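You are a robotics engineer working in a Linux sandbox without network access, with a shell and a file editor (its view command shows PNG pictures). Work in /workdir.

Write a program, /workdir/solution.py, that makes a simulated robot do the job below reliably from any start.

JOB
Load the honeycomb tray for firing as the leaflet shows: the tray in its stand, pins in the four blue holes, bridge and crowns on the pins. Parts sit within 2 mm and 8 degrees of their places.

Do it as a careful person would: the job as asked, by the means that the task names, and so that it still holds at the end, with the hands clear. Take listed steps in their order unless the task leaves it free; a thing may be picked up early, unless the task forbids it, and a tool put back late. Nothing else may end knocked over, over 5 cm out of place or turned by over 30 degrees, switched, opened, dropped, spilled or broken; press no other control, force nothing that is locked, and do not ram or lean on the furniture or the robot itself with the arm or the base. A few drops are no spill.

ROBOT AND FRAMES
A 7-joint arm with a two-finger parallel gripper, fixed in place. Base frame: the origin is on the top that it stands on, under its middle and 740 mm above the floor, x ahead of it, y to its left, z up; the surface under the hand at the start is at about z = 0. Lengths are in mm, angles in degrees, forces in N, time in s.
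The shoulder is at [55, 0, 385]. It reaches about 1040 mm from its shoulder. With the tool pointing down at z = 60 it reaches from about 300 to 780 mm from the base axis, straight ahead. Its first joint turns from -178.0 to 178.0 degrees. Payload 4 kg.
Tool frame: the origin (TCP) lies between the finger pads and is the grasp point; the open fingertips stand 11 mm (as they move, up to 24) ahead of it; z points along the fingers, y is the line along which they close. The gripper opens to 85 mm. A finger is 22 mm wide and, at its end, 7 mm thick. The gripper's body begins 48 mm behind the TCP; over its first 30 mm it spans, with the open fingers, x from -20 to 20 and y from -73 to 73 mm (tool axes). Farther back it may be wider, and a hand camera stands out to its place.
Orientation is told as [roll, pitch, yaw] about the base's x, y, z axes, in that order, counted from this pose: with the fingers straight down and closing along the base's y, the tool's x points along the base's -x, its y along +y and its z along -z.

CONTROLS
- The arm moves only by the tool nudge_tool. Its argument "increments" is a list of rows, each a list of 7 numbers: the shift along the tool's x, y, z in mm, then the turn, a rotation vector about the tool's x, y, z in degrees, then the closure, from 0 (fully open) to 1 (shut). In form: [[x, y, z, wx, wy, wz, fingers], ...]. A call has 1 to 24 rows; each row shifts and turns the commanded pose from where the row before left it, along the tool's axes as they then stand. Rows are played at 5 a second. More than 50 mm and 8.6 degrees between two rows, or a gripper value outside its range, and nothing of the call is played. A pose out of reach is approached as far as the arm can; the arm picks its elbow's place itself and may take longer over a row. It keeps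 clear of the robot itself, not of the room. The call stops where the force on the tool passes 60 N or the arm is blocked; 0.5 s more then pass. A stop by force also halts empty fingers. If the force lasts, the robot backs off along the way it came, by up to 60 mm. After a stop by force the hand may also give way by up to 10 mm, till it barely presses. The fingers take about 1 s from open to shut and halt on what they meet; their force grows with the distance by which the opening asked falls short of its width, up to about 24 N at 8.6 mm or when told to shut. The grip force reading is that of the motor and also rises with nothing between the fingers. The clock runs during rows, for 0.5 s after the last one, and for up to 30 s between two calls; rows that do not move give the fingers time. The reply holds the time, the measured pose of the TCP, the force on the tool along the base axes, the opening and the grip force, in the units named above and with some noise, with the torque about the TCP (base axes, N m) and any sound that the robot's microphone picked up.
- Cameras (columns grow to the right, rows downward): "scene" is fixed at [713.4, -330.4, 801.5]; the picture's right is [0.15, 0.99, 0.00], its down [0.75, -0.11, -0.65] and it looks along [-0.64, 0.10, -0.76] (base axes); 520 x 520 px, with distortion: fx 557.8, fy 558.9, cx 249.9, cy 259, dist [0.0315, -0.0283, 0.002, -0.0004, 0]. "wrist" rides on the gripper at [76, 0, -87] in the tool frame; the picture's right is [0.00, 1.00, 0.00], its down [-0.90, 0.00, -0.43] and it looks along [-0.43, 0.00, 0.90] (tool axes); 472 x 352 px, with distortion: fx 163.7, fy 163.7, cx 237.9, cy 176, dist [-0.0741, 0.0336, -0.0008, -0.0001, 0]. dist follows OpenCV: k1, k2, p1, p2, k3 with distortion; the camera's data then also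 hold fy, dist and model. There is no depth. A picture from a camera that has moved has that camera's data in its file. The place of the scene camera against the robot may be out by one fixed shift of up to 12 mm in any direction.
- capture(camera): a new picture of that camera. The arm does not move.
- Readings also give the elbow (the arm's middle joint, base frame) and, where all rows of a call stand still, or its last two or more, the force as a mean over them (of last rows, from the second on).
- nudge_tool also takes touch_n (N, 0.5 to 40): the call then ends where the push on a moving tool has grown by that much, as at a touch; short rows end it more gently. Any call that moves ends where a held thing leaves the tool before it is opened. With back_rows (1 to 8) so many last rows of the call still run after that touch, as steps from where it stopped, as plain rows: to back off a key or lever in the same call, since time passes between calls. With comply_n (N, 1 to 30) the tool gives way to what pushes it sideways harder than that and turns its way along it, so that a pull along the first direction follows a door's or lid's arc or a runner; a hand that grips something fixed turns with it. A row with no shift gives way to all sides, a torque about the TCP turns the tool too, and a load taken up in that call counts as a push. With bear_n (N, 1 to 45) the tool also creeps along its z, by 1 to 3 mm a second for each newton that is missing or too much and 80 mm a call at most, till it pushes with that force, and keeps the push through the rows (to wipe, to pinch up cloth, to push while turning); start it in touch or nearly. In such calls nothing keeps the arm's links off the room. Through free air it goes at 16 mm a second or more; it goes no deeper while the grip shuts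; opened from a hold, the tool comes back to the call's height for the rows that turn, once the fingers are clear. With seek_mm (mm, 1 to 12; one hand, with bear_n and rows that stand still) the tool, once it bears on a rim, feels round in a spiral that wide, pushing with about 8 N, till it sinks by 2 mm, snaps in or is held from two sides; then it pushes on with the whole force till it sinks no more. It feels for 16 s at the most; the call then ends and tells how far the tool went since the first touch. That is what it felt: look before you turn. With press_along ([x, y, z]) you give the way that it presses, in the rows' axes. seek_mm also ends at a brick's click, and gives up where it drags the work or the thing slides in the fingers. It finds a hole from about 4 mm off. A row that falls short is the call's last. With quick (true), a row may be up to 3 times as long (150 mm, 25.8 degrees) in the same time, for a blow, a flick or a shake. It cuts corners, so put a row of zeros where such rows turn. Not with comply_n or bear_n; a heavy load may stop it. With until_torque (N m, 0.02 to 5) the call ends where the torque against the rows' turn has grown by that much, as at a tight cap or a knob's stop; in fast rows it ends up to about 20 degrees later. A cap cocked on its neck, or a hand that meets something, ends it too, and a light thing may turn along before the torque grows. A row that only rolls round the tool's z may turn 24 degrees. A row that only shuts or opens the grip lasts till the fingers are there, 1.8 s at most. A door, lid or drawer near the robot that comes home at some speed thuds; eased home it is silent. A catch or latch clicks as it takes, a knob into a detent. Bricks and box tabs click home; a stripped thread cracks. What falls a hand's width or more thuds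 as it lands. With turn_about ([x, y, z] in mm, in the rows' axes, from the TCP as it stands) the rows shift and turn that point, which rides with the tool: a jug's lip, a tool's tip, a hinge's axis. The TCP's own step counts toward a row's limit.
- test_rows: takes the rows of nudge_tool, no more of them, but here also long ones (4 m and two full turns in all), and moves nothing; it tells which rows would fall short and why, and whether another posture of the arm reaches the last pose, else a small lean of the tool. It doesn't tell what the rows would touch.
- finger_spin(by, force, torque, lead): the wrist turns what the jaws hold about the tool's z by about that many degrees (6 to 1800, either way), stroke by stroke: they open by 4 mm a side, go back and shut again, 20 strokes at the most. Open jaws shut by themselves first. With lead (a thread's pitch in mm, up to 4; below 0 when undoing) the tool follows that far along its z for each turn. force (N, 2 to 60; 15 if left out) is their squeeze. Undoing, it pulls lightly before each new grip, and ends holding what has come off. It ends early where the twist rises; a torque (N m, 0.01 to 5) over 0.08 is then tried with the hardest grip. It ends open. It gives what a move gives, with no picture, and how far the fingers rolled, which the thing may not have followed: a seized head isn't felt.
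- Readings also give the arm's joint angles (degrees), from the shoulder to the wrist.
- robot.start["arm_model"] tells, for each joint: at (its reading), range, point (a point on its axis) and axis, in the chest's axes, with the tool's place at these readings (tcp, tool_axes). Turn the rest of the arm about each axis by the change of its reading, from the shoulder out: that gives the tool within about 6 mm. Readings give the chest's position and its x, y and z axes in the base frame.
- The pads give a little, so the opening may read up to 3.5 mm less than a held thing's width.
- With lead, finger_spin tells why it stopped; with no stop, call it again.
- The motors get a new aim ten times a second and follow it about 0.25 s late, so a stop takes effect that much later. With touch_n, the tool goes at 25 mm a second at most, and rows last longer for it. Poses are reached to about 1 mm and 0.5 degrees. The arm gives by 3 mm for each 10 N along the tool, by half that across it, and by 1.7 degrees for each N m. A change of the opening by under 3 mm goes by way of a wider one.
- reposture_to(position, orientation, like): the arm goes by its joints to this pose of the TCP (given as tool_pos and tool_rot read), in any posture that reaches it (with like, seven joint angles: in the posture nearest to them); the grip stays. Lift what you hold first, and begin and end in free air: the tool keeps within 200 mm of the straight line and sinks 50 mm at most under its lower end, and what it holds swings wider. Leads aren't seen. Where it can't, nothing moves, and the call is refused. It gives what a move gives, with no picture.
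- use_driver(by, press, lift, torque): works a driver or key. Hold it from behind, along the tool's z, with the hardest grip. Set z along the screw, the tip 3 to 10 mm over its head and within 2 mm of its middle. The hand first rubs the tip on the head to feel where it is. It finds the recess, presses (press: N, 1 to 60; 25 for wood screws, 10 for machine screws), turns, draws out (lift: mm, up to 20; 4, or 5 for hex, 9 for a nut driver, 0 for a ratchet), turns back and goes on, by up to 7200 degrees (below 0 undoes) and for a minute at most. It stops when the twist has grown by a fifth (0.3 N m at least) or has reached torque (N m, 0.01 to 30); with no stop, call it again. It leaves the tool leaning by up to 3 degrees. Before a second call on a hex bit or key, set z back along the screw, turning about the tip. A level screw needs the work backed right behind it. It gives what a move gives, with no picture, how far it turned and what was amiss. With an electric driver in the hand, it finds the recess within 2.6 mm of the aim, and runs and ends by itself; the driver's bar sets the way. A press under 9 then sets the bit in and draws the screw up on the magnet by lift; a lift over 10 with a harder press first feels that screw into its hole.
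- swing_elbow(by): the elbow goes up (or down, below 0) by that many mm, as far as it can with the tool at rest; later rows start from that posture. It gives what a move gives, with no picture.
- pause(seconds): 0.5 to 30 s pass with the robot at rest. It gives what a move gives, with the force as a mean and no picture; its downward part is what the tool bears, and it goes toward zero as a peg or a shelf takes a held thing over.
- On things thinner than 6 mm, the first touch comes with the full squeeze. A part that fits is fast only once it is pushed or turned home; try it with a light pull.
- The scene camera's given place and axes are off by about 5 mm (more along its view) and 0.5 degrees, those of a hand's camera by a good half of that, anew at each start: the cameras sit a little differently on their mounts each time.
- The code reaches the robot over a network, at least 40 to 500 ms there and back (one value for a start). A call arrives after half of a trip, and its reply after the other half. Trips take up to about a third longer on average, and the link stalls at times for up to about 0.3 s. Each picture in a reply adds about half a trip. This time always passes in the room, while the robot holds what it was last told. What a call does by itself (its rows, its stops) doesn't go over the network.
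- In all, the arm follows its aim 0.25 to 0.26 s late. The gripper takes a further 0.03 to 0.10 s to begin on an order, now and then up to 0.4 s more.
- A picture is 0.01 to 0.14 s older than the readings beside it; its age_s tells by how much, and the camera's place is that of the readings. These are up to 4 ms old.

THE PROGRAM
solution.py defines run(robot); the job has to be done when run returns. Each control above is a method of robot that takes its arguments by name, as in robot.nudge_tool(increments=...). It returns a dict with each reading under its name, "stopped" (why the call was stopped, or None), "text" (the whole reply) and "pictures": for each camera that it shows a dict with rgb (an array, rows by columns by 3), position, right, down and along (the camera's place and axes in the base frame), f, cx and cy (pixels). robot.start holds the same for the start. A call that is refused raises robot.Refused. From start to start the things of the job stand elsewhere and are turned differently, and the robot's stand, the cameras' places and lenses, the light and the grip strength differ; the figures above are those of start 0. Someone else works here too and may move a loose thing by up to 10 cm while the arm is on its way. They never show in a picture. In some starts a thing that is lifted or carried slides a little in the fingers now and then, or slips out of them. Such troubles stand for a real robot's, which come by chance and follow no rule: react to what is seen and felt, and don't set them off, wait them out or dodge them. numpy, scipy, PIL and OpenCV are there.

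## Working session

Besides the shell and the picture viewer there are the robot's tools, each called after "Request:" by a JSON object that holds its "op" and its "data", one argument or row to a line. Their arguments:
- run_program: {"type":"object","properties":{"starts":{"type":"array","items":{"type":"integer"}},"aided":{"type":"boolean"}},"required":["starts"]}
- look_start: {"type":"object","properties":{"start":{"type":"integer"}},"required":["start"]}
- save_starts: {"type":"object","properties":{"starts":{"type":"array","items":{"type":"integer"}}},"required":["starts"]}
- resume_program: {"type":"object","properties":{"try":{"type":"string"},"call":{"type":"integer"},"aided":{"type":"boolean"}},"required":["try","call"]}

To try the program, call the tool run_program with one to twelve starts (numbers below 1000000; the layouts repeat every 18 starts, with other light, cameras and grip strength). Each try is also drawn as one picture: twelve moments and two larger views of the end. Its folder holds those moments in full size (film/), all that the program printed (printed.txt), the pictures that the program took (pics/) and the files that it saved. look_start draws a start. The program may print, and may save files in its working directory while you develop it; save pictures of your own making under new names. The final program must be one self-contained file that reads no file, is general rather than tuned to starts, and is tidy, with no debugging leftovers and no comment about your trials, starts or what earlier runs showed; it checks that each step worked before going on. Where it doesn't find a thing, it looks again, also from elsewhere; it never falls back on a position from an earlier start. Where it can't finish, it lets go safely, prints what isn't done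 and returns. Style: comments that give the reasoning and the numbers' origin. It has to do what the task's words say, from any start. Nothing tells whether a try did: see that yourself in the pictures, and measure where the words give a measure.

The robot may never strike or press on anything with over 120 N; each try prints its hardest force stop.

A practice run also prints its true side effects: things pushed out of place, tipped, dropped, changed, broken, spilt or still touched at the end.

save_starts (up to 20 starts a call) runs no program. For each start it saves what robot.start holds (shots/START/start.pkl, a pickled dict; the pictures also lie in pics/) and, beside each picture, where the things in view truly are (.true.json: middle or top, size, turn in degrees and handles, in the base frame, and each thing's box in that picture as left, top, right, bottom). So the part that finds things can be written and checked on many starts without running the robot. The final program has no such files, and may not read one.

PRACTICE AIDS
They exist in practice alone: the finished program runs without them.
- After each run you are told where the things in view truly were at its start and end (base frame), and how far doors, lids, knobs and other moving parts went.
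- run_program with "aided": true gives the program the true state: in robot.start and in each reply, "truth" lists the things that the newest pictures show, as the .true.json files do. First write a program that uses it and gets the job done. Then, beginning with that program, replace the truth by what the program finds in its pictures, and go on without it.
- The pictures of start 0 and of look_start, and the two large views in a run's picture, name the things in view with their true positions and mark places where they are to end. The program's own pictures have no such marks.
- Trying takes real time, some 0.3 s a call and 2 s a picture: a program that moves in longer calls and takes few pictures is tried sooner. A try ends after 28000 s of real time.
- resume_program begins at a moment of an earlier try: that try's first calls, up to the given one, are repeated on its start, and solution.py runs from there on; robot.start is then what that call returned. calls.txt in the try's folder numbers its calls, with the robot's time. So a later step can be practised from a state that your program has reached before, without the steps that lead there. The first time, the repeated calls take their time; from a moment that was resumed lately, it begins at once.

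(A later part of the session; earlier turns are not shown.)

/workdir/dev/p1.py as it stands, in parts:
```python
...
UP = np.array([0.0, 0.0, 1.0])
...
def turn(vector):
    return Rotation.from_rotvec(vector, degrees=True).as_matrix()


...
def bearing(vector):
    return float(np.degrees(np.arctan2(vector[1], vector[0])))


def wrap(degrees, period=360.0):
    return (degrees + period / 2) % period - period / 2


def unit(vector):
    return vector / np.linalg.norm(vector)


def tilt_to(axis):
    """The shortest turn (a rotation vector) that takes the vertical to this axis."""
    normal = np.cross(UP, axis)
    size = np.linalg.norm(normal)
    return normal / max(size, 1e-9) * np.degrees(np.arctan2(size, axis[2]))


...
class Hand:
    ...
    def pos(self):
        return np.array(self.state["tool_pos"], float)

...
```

View /tmp/a.png

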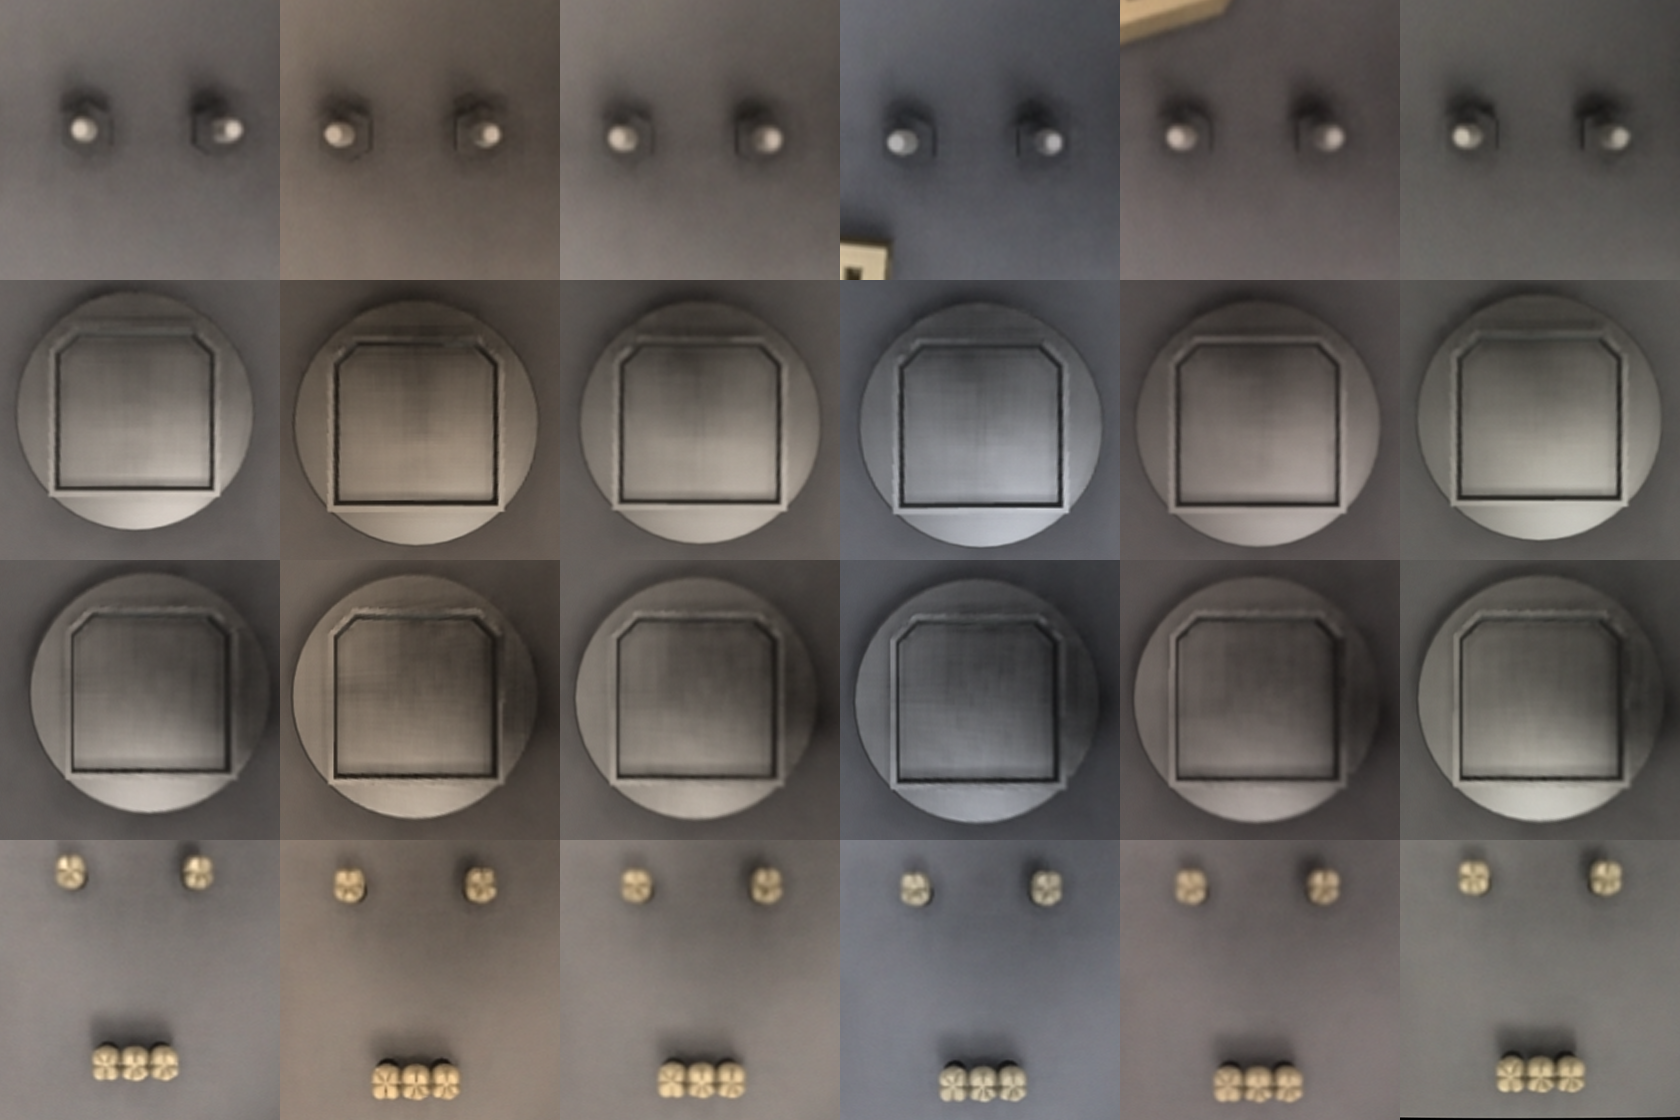

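```bash
cd /workdir; cat > dev/p2.py <<'E'


# ---------------------------------------------------------------- the things, in mm
# Sizes are the parts' own, measured in close pictures of them and of the leaflet.

BOARD_HALF = (200.0, 75.0)
BOARD_TOP = 6.0
STAND_RADIUS = 46.0
POCKET_HALF, POCKET_CUT = 28.7, 7.2     # the stand's pocket; two corners on its +y side are cut
POCKET_MID = 24.7                       # height of the middle of the pocket's wall
POCKET_FLOOR = 22.0
TRAY_HALF, TRAY_CUT, TRAY_THICK = 28.0, 7.0, 13.0
PITCH = 6.0
HOLES = np.array([[x, y, 0.0] for y in np.arange(-21, 22, PITCH) for x in np.arange(-21, 22, PITCH)])
# The leaflet puts the bridge on the close pair by the cut corners, a crown on each of the others.
BLUE_HOLES = np.array([[9.0, 15, 0], [-9, 15, 0], [15, -15, 0], [-15, -15, 0]])
PIN_TOP = 32.0          # of a pin in its holder
TOOTH_MID = 19.0        # middle of a crown or the bridge on its posts


# ---------------------------------------------------------------- pictures

class Frame:
    """A position and three axes (columns)."""

    def __init__(self, pos, axes):
        self.pos, self.axes = np.array(pos, float), axes

    @classmethod
    def level(cls, pos, yaw=0.0):
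        return cls(pos, turn(UP * yaw))

    @property
    def yaw(self):
        return bearing(self.axes[:, 0])

    def outer(self, points):
        return self.pos + np.asarray(points) @ self.axes.T

    def inner(self, points):
        return (np.asarray(points) - self.pos) @ self.axes

    def times(self, other):
        return Frame(self.outer(other.pos), self.axes @ other.axes)

    def inverse(self):
        return Frame(-self.pos @ self.axes, self.axes.T)

    def moved(self, shift=(0, 0, 0), rotation=(0, 0, 0)):
        """Shifted and turned along its own axes."""
        return Frame(self.outer(shift), self.axes @ turn(rotation))


def camera_of(picture):
    axes = np.column_stack([picture["right"], picture["down"], picture["along"]])
    return Frame(picture["position"], Rotation.from_matrix(axes).as_matrix())


def grid(half, step):
    """Points of a plane, row by row, round its origin; half is a number or (x, y)."""
    xs, ys = (np.arange(-h + step / 2, h, step) for h in np.broadcast_to(half, 2))
    x, y = np.meshgrid(xs, ys)
    return np.dstack([x, y, np.zeros_like(x)])


class View:
    """A picture, its lens and its camera's place."""

    def __init__(self, picture, camera=None, tool=None):
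        self.rgb = picture["rgb"].astype(np.float32)
        self.camera, self.tool = camera or camera_of(picture), tool
        self.focal = np.array([picture["f"], picture.get("fy", picture["f"])])
        self.centre = np.array([picture["cx"], picture["cy"]])
        self.dist = picture.get("dist", np.zeros(5))

    def pixels(self, points, camera=None):
        local = (camera or self.camera).inner(points)
        depth = np.maximum(local[..., 2], 1.0)
        x, y = local[..., 0] / depth, local[..., 1] / depth
        k1, k2, p1, p2, k3 = self.dist
        r = np.minimum(x * x + y * y, 5.0)          # the lens polynomial holds only in the picture
        gain = 1 + r * (k1 + r * (k2 + r * k3))
        bent = [x * gain + 2 * p1 * x * y + p2 * (r + 2 * x * x),
                y * gain + p1 * (r + 2 * y * y) + 2 * p2 * x * y]
        return np.stack(bent, -1) * self.focal + self.centre

    def colours(self, points):
        at = self.pixels(points).astype(np.float32)
        return np.maximum(cv2.remap(self.rgb, at[..., 0], at[..., 1], cv2.INTER_CUBIC), 0)

    def plan(self, frame, half, step):
        """The picture laid flat on the frame's xy plane, to scale."""
        return self.colours(frame.outer(grid(half, step)))


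def blur(image, sigma):
    return cv2.GaussianBlur(image.astype(np.float32), (0, 0), sigma)


def light(rgb):
    """Brightness as a logarithm, so that differences do not depend on the exposure."""
    return np.log(rgb.mean(-1) + 8)


def warmth(rgb):
    """Yellow against blue, as a logarithm: a colour cast only adds a constant."""
    return np.log(rgb[..., :2].mean(-1) + 8) - np.log(rgb[..., 2] + 8)


def peak(score):
    return np.unravel_index(np.argmax(score), score.shape)


def find_board(view, around, half, yaws, step):
    """The board is a rectangle bluer than the table along all four of its edges.
    Gives its frame and the share of its outline that shows this."""
    best = (-np.inf, None)
    along, across = (round(h / step) for h in BOARD_HALF)
    gap = max(1, round(3 / step))
    for yaw in yaws:
        frame = Frame.level([*around[:2], BOARD_TOP], yaw)
        warm = blur(warmth(view.plan(frame, half, step)), 0.7 * gap)
        # 0.1 is about half the step in warmth from board to table; tanh keeps stronger edges,
        # of other things, from counting for more
        rise_x = np.tanh((np.roll(warm, -gap, 1) - np.roll(warm, gap, 1)) / 0.1)
        rise_y = np.tanh((np.roll(warm, -gap, 0) - np.roll(warm, gap, 0)) / 0.1)
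        ends, sides = cv2.blur(rise_x, (1, 2 * across + 1)), cv2.blur(rise_y, (2 * along + 1, 1))
        score = (np.roll(ends, -along, 1) - np.roll(ends, along, 1)
                 + np.roll(sides, -across, 0) - np.roll(sides, across, 0)) / 4
        score[:across] = score[-across:] = score[:, :along] = score[:, -along:] = -1
        at = peak(score)
        if score[at] > best[0]:
            best = (score[at], frame.moved(grid(half, step)[at]))
    return best[1], best[0]


def find_leaflet(view, board):
    """The leaflet's foot is the nearest long straight edge beyond which the table turns paper
    white. Gives a frame on that edge whose y points away from the board, or None."""
    found, half, step = [], (160.0, 330.0), 2.0
    for yaw in board.yaw + np.r_[np.arange(-30, 31, 1.5), np.arange(150, 211, 1.5)]:
        frame = Frame.level([*board.pos[:2], 0], yaw)
        rgb = view.plan(frame, half, step)
        blue = np.log(rgb[..., 2] + 8)
        rise = np.clip((blue[3:] - blue[:-3]) / 0.15, -1, 1) * (rgb[:-3].mean(-1) > 35)
        score, ys = rise.mean(1), grid(half, step)[1:-2, 0, 1]
        score[ys < BOARD_HALF[1] + 15] = 0
        found += [(score[i], ys[i], frame) for i in np.flatnonzero(score > 0.45)]
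    if not found:
        return None
    top = max(score for score, _, _ in found)
    nearest = min(y for score, y, _ in found if score > 0.75 * top)
    _, y, frame = max((f for f in found if f[1] < nearest + 8), key=lambda f: f[0])
    return frame.moved([0, y, 0])


def tray_pattern(step, sigma):
    """How the tray's top looks, as (brightness, warmth), blurred by sigma mm."""
    fine = 0.25
    x, y, _ = np.moveaxis(grid(TRAY_HALF - 1, fine), -1, 0)
    hole = (abs(x % PITCH - 3) < 1.85) & (abs(y % PITCH - 3) < 1.85) & (abs(x) < 24) & (abs(y) < 24)
    blue = np.any([(abs(x - bx) < 3) & (abs(y - by) < 3) for bx, by, _ in BLUE_HOLES], 0)
    size = round(2 * (TRAY_HALF - 1) / step)
    return [cv2.resize(blur(layer, sigma / fine), (size, size), interpolation=cv2.INTER_AREA)
            for layer in (1.0 - (hole | blue), 1.0 - blue)]


def match_tray(view, frames, half, step, sigma):
    """Where the tray's pattern fits best in the planes of the frames, and how well (to 1)."""
    bright, warm = tray_pattern(step, sigma)
    best = (-np.inf, None)
    for frame in frames:
        rgb = view.plan(frame, half, step)
        soften = max(sigma / step * 0.7, 0.3)
        score = sum(cv2.matchTemplate(blur(layer, soften), pattern, cv2.TM_CCOEFF_NORMED)
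                    for layer, pattern in ((rgb[..., 0], bright), (warmth(rgb), warm))) / 2
        row, col = peak(score)
        if score[row, col] > best[0]:
            corner = -half + TRAY_HALF - 1
            best = (score[row, col], frame.moved([corner + col * step, corner + row * step, 0]))
    return best[1], best[0]


def spot_tray(view, around, half):
    """The tray in a picture from afar, where only its rim and blue holes show."""
    frames = [Frame.level([*around[:2], TRAY_THICK + 3], yaw) for yaw in range(0, 360, 10)]
    return match_tray(view, frames, half, 2.0, 2.0)


def see_holes(view, tray):
    """The holes that show, and their pixels. Each hole's offset is the phase of the darkness
    in its cell; darkness is clipped so that lit and unlit hole walls count alike."""
    step, cell = 0.25, 24
    red = view.plan(tray, 27.0, step)[..., 0]
    top = blur(cv2.dilate(red, np.ones((cell + 1, cell + 1))), 10)
    dark = np.clip(1 - red / (top + 1), 0.1, 0.5)[12:-12, 12:-12]
    cells = dark.reshape(8, cell, 8, cell).transpose(0, 2, 1, 3).reshape(64, cell, cell)
    wave = np.exp(2j * np.pi * np.arange(-3 + step / 2, 3, step) / PITCH) / cell
    phases = np.column_stack([cells.mean(1) @ wave, cells.mean(2) @ wave])
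    shows = abs(phases).min(1) > 0.02
    offsets = np.column_stack([np.angle(phases) * PITCH / (2 * np.pi), np.zeros(64)])
    return HOLES[shows], view.pixels(tray.outer((HOLES + offsets)[shows]))


class Sighting:
    """The tray's full pose from one close picture, with the holes that gave it."""

    def __init__(self, view, tray):
        self.view, self.good = view, False
        for _ in range(5):
            self.holes, self.pixels = see_holes(view, tray)
            if len(self.holes) < 30:
                return
            fit = least_squares(
                lambda x: (view.pixels(tray.moved(x[:3], x[3:]).outer(self.holes)) - self.pixels).ravel(),
                np.zeros(6), loss="soft_l1", f_scale=0.3)
            tray = tray.moved(fit.x[:3], fit.x[3:])
        self.tray = tray
        # On the right holes of the grid, and the right way round, all four marked ones are blue.
        warm = np.array([warmth(view.plan(tray.moved(hole), 3.0, 0.5)).mean() for hole in BLUE_HOLES])
        plain = np.median(warmth(view.plan(tray, 24.0, 1.0)))
        self.blue = plain - warm
        self.good = np.median(abs(fit.fun)) < 0.45 and np.sum(self.blue > 0.15) >= 3


def sight_tray(view, guess, slack):
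    """The tray within slack mm and 12 degrees of the guess, or a quarter turn from it; or None."""
    half = TRAY_HALF + slack
    frames = [guess.moved(rotation=UP * (quarter + yaw))
              for quarter in (0, 90, 180, 270) for yaw in range(-12, 13, 4)]
    rough, _ = match_tray(view, frames, half, 1.0, 1.2)
    toward = unit(view.camera.pos - rough.pos)
    frames = [Frame(rough.pos + toward * nearer, rough.axes).moved(rotation=UP * yaw)
              for nearer in (-8, -4, 0, 4, 8) for yaw in (-3, 0, 3)]
    sighting = Sighting(view, match_tray(view, frames, TRAY_HALF + 4, 0.5, 0.6)[0])
    return sighting if sighting.good else None


def pocket_outline():
    """Points along the pocket's walls, clear of the corners, and the outward normal at each."""
    h, c = POCKET_HALF, POCKET_HALF - POCKET_CUT
    corners = np.array([[-h, -h, 0], [h, -h, 0], [h, c, 0], [c, h, 0], [-c, h, 0], [-h, c, 0]])
    points, normals = [], []
    for start, end in zip(corners, np.roll(corners, -1, 0)):
        way, length = unit(end - start), np.linalg.norm(end - start)
        for distance in np.linspace(2.5, length - 2.5, max(6, int(length / 2.5))):
            points.append(start + way * distance)
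            normals.append(np.cross(way, UP))
    return np.array(points), np.array(normals)


def fit_pocket(view, guess):
    """Seen from above its middle, the pocket's walls are thin dark lines. Gives the pocket's
    level frame, +y toward the cut corners, or None."""
    points, normals = pocket_outline()
    step, half, best = 0.5, 44.0, (-np.inf, None)
    pattern = np.zeros((128, 128), np.float32)
    for column, row, _ in np.round((points + 32) / step - 0.5).astype(int):
        pattern[row, column] = 1
    pattern = blur(pattern, 1.5)
    for yaw in (quarter + small for quarter in (0, 90, 180, 270) for small in (-3, 0, 3)):
        frame = guess.moved(rotation=UP * yaw)
        image = light(view.plan(frame, half, step))
        lines = cv2.morphologyEx(image, cv2.MORPH_BLACKHAT, np.ones((9, 9)))
        score = cv2.matchTemplate(np.minimum(lines, 0.25), pattern, cv2.TM_CCOEFF_NORMED)
        row, col = peak(score)
        if score[row, col] > best[0]:
            best = (score[row, col], frame.moved([col * step + 32 - half, row * step + 32 - half, 0]))
    pocket, across = best[1], np.arange(-3.0, 3.01, 0.1)
    for _ in range(3):
        profiles = blur(light(view.colours(pocket.outer(
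            points[:, None] + normals[:, None] * across[:, None]))), (0.01))
        profiles = cv2.blur(profiles, (5, 1))
        depth = np.minimum(profiles[:, :-24], profiles[:, 24:]) - profiles[:, 12:-12]
        offset, strength = across[12:-12][depth.argmax(1)], depth.max(1)
        use = strength > 0.06
        if use.sum() < 0.45 * len(points):
            return None
        # unknowns: shift, turn (radians) and the walls' common offset, which takes up depth errors
        design = np.column_stack([normals[:, :2], np.cross(points, normals)[:, 2], np.ones(len(points))])
        x = least_squares(lambda x: (design @ x - offset)[use], np.zeros(4), loss="cauchy", f_scale=0.2).x
        pocket = pocket.moved([x[0], x[1], 0], UP * np.degrees(x[2]))
    pocket.info = (best[0], use.mean(), x[3], np.median(abs(design @ x - offset)[use]))  #DBG
    return pocket if np.median(abs(design @ x - offset)[use]) < 0.3 else None
E
cat > dev/t_coarse.py <<'E'
import pickle,json,time
exec(open('dev/p1.py').read()+open('dev/p2.py').read())
np.set_printoptions(precision=1,suppress=True)
for i in range(18):
    d=pickle.load(open(f'shots/{i}/start.pkl','rb'));v=View(d['pictures']['scene'])
    t0=time.time()
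    c=v.camera;aim=c.pos-c.axes[:,2]*c.pos[2]/c.axes[2,2]
    b,s=find_board(v,aim,600.,range(0,180,3),5.)
    T=[t for t in json.load(open(f'shots/{i}/pics/000_scene.true.json'))['things'] if 'honey' in t['name']][0]
    t,s2=spot_tray(v,b.pos,330.)
    print(i,b.pos[:2],round(b.yaw),'%.2f'%s,'tray',t.pos[:2]-T['centre'][:2],round(wrap(t.yaw-T['yaw'])),'%.2f'%s2,'%.1fs'%(time.time()-t0))
for st in (2,4,5,7,9,10,11,13):
    S=pickle.load(open(f'runs/010_start{st}/shots.pkl','rb'));V=lambda k:View(S[k][1]['pictures']['wrist'])
    T=[t for t in json.load(open(f'shots/{st}/pics/000_scene.true.json'))['things'] if 'honey' in t['name']][0]
    t0=time.time();v=V(0)
    b,s=find_board(v,[150,-315],(230.,105.),np.arange(128,142,.5),1.5)
    l=find_leaflet(v,b);t,s2=spot_tray(v,b.pos,330.)
    g=sight_tray(V(2),t,12)
    print(st,b.pos[:2],b.yaw.__round__(1),'%.2f'%s,'leaf',l and (b.inner(l.pos)[:2],round(l.yaw)),'tray',t.pos[:2]-T['centre'][:2],round(wrap(t.yaw-T['yaw'])),'%.2f'%s2,g and (g.tray.pos-T['centre'],round(wrap(g.tray.yaw-T['yaw']),1),round(np.linalg.norm(tilt_to(g.tray.axes[:,2]))-T['tilt'],1),len(g.holes),np.round(g.blue*10)),'%.1fs'%(time.time()-t0))
    for k in (5,6):
        p=fit_pocket(V(k),Frame.level([*b.pos[:2],POCKET_MID],b.yaw+180));print('    ',p and (p.pos,round(p.yaw,2),'%.2f %.2f %.2f %.2f'%p.info),end='')
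    print()
E
python3 dev/t_coarse.py | sed 's/array//g;s/np.float64//g'
```

```text
0 [ 157.4 -319.9] 135 0.79 tray [  54.2 -481.1] 75 1.00 3.7s
1 [ 145.3 -329.9] 135 0.79 tray [125.5 -92.7] 43 1.00 3.2s
2 [ 132.3 -331.2] 135 0.78 tray [-140.1 -114.4] 153 1.00 3.2s
3 [ 142.9 -318.8] 135 0.73 tray [  57.7 -225.8] 178 1.00 2.7s
4 [-457.7 -988.6] 48 0.52 tray [-693.8 -788.9] -19 1.00 3.2s
5 [ 144.3 -332.8] 135 0.78 tray [523.5 -54.6] -126 0.92 3.0s
6 [ 152.2 -335.1] 135 0.79 tray [ -85.  -219.2] -117 1.00 3.2s
7 [ 129.1 -317.8] 135 0.74 tray [-312.4 -387.9] -30 1.00 2.7s
8 [ 149.7 -322.8] 135 0.68 tray [3.4 0.8] 2 0.85 3.4s
9 [ 136.6 -328.7] 135 0.80 tray [148.  -63.1] -109 1.00 2.8s
10 [ 161.8 -326.6] 135 0.77 tray [17.7 -5. ] 2 0.90 3.4s
11 [ 136.1 -324.2] 135 0.76 tray [230.9  26.7] 17 1.00 2.8s
12 [ 157.9 -326.1] 135 0.65 tray [ 8.4 -8.8] 0 0.79 3.4s
13 [ 128.3 -330.3] 135 0.68 tray [ -26.2 -268.6] -104 1.00 3.0s
14 [ 143.9 -320.7] 135 0.75 tray [ 223.6 -108.5] 14 0.95 3.5s
15 [ 126.3 -330.4] 135 0.68 tray [303.2  98. ] -116 0.99 2.9s
16 [ 135.2 -308.7] 135 0.65 tray [-10.9   9.6] 4 0.82 3.5s
17 [ 133.3 -306.8] 135 0.69 tray [163.7  24.2] 81 1.00 2.9s
2 [ 140.8 -321.7] 135.0 0.56 leaf (([  0., 175.]), 135) tray [222.5  83.5] -107 1.00 None 4.5s
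     (([ 140.7, -323.5,   24.7]), 135.15, '0.46 0.69 0.69 0.11')     (([ 144.1, -325.5,   24.7]), 134.95, '0.40 0.86 -1.27 0.08')
4 [ 147.2 -323.8] 135.0 0.63 leaf (([-28.9, 136. ]), 147) tray [ 268.7 -208.2] 121 1.00 None 4.2s
     (([ 145.5, -324. ,   24.7]), 134.92, '0.70 1.00 -0.45 0.14')     (([ 146.9, -322.1,   24.7]), 134.94, '0.75 0.97 -0.38 0.07')
5 [ 147.1 -323.8] 134.5 0.59 leaf (([ -9.7, 184.7]), 138) tray [ 342.5 -130.2] 44 1.00 None 3.8s
     (([ 145.6, -323.2,   24.7]), 134.76, '0.53 0.99 -0.89 0.11')     (([ 145.9, -321. ,   24.7]), 134.72, '0.59 1.00 -0.78 0.10')
7 [ 146.1 -320.7] 135.0 0.60 leaf (([ 28.2, 152.4]), 124) tray [ 114.3 -284. ] 150 1.00 None 3.6s
     (([ 145. , -320.6,   24.7]), 134.86, '0.54 0.96 -0.81 0.11')     (([ 144.9, -321.7,   24.7]), 134.81, '0.51 1.00 -1.02 0.12')
9 [ 146.1 -322.8] 135.0 0.65 leaf (([-25.2, 159. ]), 144) tray [ -39.1 -226. ] -69 1.00 None 3.7s
     (([ 146.3, -322.3,   24.7]), 135.28, '0.62 0.95 -0.56 0.07')     (([ 146.3, -320.3,   24.7]), 135.24, '0.75 1.00 -0.45 0.06')
10 [ 144.  -320.7] 135.5 0.63 leaf (([  5.1, 192.9]), 134) tray [ 163.5 -118. ] 52 1.00 None 3.9s
     (([ 144.5, -319.5,   24.7]), 135.27, '0.64 0.98 -0.62 0.11')     (([ 142.1, -322.5,   24.7]), 135.26, '0.57 0.89 -0.72 0.11')
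11 [ 146.1 -322.8] 135.0 0.62 leaf (([ 22.3, 169.5]), 128) tray [220.3   3.4] -163 1.00 None 3.7s
     (([ 145.6, -323. ,   24.7]), 134.98, '0.75 0.99 -0.39 0.11')     (([ 146.8, -321.3,   24.7]), 135.01, '0.77 1.00 -0.38 0.12')
13 [ 145.1 -321.7] 135.0 0.64 leaf (([ 17.9, 170.1]), 129) tray [174.2 -13.5] 126 1.00 None 3.4s
     (([ 144.7, -322. ,   24.7]), 135.04, '0.74 0.99 -0.37 0.08')     (([ 144.7, -322.5,   24.7]), 134.94, '0.73 0.92 -0.29 0.10')
```

```bash
cd /workdir && ls -la . dev runs && cat dev/p1.py
```

```text
.:
total 36
drwxr-xr-x  7 agent agent 4096 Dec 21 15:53 .
drwxr-xr-x 22 root  root  4096 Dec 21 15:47 ..
drwxr-xr-x  2 agent agent 4096 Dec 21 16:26 dev
drwxr-xr-x  2 agent agent 4096 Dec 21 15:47 pics
drwxr-xr-x 18 agent agent 4096 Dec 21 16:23 runs
drwxr-xr-x 20 agent agent 4096 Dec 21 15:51 shots
-rw-r--r--  1 agent agent 5906 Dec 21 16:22 solution.py
drwxr-xr-x  3 agent agent 4096 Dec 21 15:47 start0

dev:
total 56
drwxr-xr-x 2 agent agent  4096 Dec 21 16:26 .
drwxr-xr-x 7 agent agent  4096 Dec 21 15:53 ..
-rw-r--r-- 1 agent agent  1560 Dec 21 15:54 base0.py
-rw-r--r-- 1 agent agent  1007 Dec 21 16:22 collect.py
-rw-r--r-- 1 agent agent   601 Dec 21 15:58 mont.py
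-rw-r--r-- 1 agent agent  4899 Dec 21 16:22 p1.py
-rw-r--r-- 1 agent agent 13275 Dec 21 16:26 p2.py
-rw-r--r-- 1 agent agent   884 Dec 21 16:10 plot.py
-rw-r--r-- 1 agent agent  1612 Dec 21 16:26 t_coarse.py
-rw-r--r-- 1 agent agent  1978 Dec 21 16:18 v0.py

runs:
total 72
drwxr-xr-x 18 agent agent 4096 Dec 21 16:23 .
drwxr-xr-x  7 agent agent 4096 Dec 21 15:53 ..
drwxr-xr-x  3 agent agent 4096 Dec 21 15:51 002_start1
drwxr-xr-x  4 agent agent 4096 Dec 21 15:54 003_start0
drwxr-xr-x  4 agent agent 4096 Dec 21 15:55 004_start0
drwxr-xr-x  4 agent agent 4096 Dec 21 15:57 005_start0
drwxr-xr-x  4 agent agent 4096 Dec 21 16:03 006_start0
drwxr-xr-x  4 agent agent 4096 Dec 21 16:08 007_start0
drwxr-xr-x  4 agent agent 4096 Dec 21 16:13 008_start0
drwxr-xr-x  4 agent agent 4096 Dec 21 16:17 009_start14
drwxr-xr-x  4 agent agent 4096 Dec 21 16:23 010_start10
drwxr-xr-x  4 agent agent 4096 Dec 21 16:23 010_start11
drwxr-xr-x  4 agent agent 4096 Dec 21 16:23 010_start13
drwxr-xr-x  4 agent agent 4096 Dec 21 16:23 010_start2
drwxr-xr-x  4 agent agent 4096 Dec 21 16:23 010_start4
drwxr-xr-x  4 agent agent 4096 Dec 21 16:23 010_start5
drwxr-xr-x  4 agent agent 4096 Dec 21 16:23 010_start7
drwxr-xr-x  4 agent agent 4096 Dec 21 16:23 010_start9
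import cv2
import numpy as np
from scipy.optimize import least_squares
from scipy.spatial.transform import Rotation

UP = np.array([0.0, 0.0, 1.0])
FINGERS_DOWN = np.diag([-1.0, 1.0, -1.0])      # the tool's axes at tool_rot = 0
FULL_OPENING = 85.0
WRIST_BACK = 309.0      # TCP to the wrist's centre, from the arm model
WRIST_MIN = 268.0       # shoulder to wrist is 243 with the elbow at its 145 degree stop; plus margin


class Trouble(Exception):
    """A step that cannot be finished."""


def turn(vector):
    return Rotation.from_rotvec(vector, degrees=True).as_matrix()


def turn_of(matrix):
    return Rotation.from_matrix(matrix).as_rotvec(degrees=True)


def heading(degrees):
    return np.array([np.cos(np.radians(degrees)), np.sin(np.radians(degrees)), 0.0])


def bearing(vector):
    return float(np.degrees(np.arctan2(vector[1], vector[0])))


def wrap(degrees, period=360.0):
    return (degrees + period / 2) % period - period / 2


def unit(vector):
    return vector / np.linalg.norm(vector)


def tilt_to(axis):
    """The shortest turn (a rotation vector) that takes the vertical to this axis."""
    normal = np.cross(UP, axis)
    size = np.linalg.norm(normal)
    return normal / max(size, 1e-9) * np.degrees(np.arctan2(size, axis[2]))


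def tool_axes(yaw, lean=0.0):
    """Fingers down at this yaw, leant about the closing line toward the camera's side."""
    return turn(UP * yaw) @ turn([0, -lean, 0]) @ FINGERS_DOWN


def split_axes(axes):
    """A tool orientation as (yaw, tilt): first the yaw, then the tilt about a level axis."""
    tilt = tilt_to(-axes[:, 2])
    return bearing(-(turn(-tilt) @ axes)[:, 0]), tilt


def tip_reach(opening):
    """How far the fingertips stand ahead of the TCP: they swing on 57 mm links, 11 mm when open."""
    return np.sqrt(57.15 ** 2 - (opening / 2 - 5.6) ** 2) - 32.6


class Hand:
    """Moves the tool to poses given in the base frame."""

    def __init__(self, robot):
        self.robot = robot
        self.state = robot.start
        self.closure = 0.0
        model = robot.start["arm_model"]
        first, second = np.array(model["point"][:2]) + robot.start["chest position"]
        self.shoulder = np.array([first[0], first[1], second[2]])

    @property
    def pos(self):
        return np.array(self.state["tool_pos"], float)

    @property
    def axes(self):
        rot = Rotation.from_euler("xyz", self.state["tool_rot"], degrees=True)
        return rot.as_matrix() @ FINGERS_DOWN

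    @property
    def width(self):
        return self.state["gripper_width"]

    def easy_yaw(self, pos):
        """The yaw at which the last joint is in the middle of its range: camera outward."""
        return bearing(pos - self.shoulder) + 180.0

    def twist(self, pos, axes):
        return wrap(split_axes(axes)[0] - self.easy_yaw(pos))

    def room(self, pos, axes):
        """How far the wrist is outside the sphere that the folded arm cannot enter."""
        return np.linalg.norm(pos - WRIST_BACK * axes[:, 2] - self.shoulder) - WRIST_MIN

    def play(self, rows, **options):
        """Plays rows of [shift, turn] with the present closure; False if the call was stopped."""
        rows = [[float(v) for v in row] + [self.closure] for row in rows]
        for first in range(0, len(rows), 24):
            self.state = self.robot.nudge_tool(increments=rows[first:first + 24], **options)
            if self.state["stopped"]:
                return False
        return True

    def rows_to(self, poses, step):
        """Rows through the poses. Yaw and tilt change separately, and the yaw goes the way
        round that the last joint allows."""
        rows, pos, axes = [], self.pos, self.axes
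        for goal, goal_axes in poses:
            start, (yaw, tilt), tilt_end = pos, split_axes(axes), split_axes(goal_axes)[1]
            swing = (self.twist(goal, goal_axes) - self.twist(pos, axes)
                     + wrap(self.easy_yaw(goal) - self.easy_yaw(pos)))
            count = int(max(np.linalg.norm(goal - start) / step,
                            np.hypot(swing, np.linalg.norm(tilt_end - tilt)) / 7.5)) + 1
            for share in np.arange(1, count + 1) / count:
                new_pos = start + share * (goal - start)
                new_axes = turn(tilt + share * (tilt_end - tilt)) @ tool_axes(yaw + share * swing)
                rows.append([*axes.T @ (new_pos - pos), *turn_of(axes.T @ new_axes)])
                pos, axes = new_pos, new_axes
        return rows

    def move(self, *poses, step=30.0):
        """Free travel; the last, still row lets the arm settle before it is read."""
        if not self.play(self.rows_to(poses, step) + [[0] * 6]):
            raise Trouble(f"the arm was stopped on its way: {self.state['stopped']}")

    def grip(self, opening):
        self.closure = float(np.clip(1 - opening / FULL_OPENING, 0, 1))
        self.play([[0] * 6])
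```

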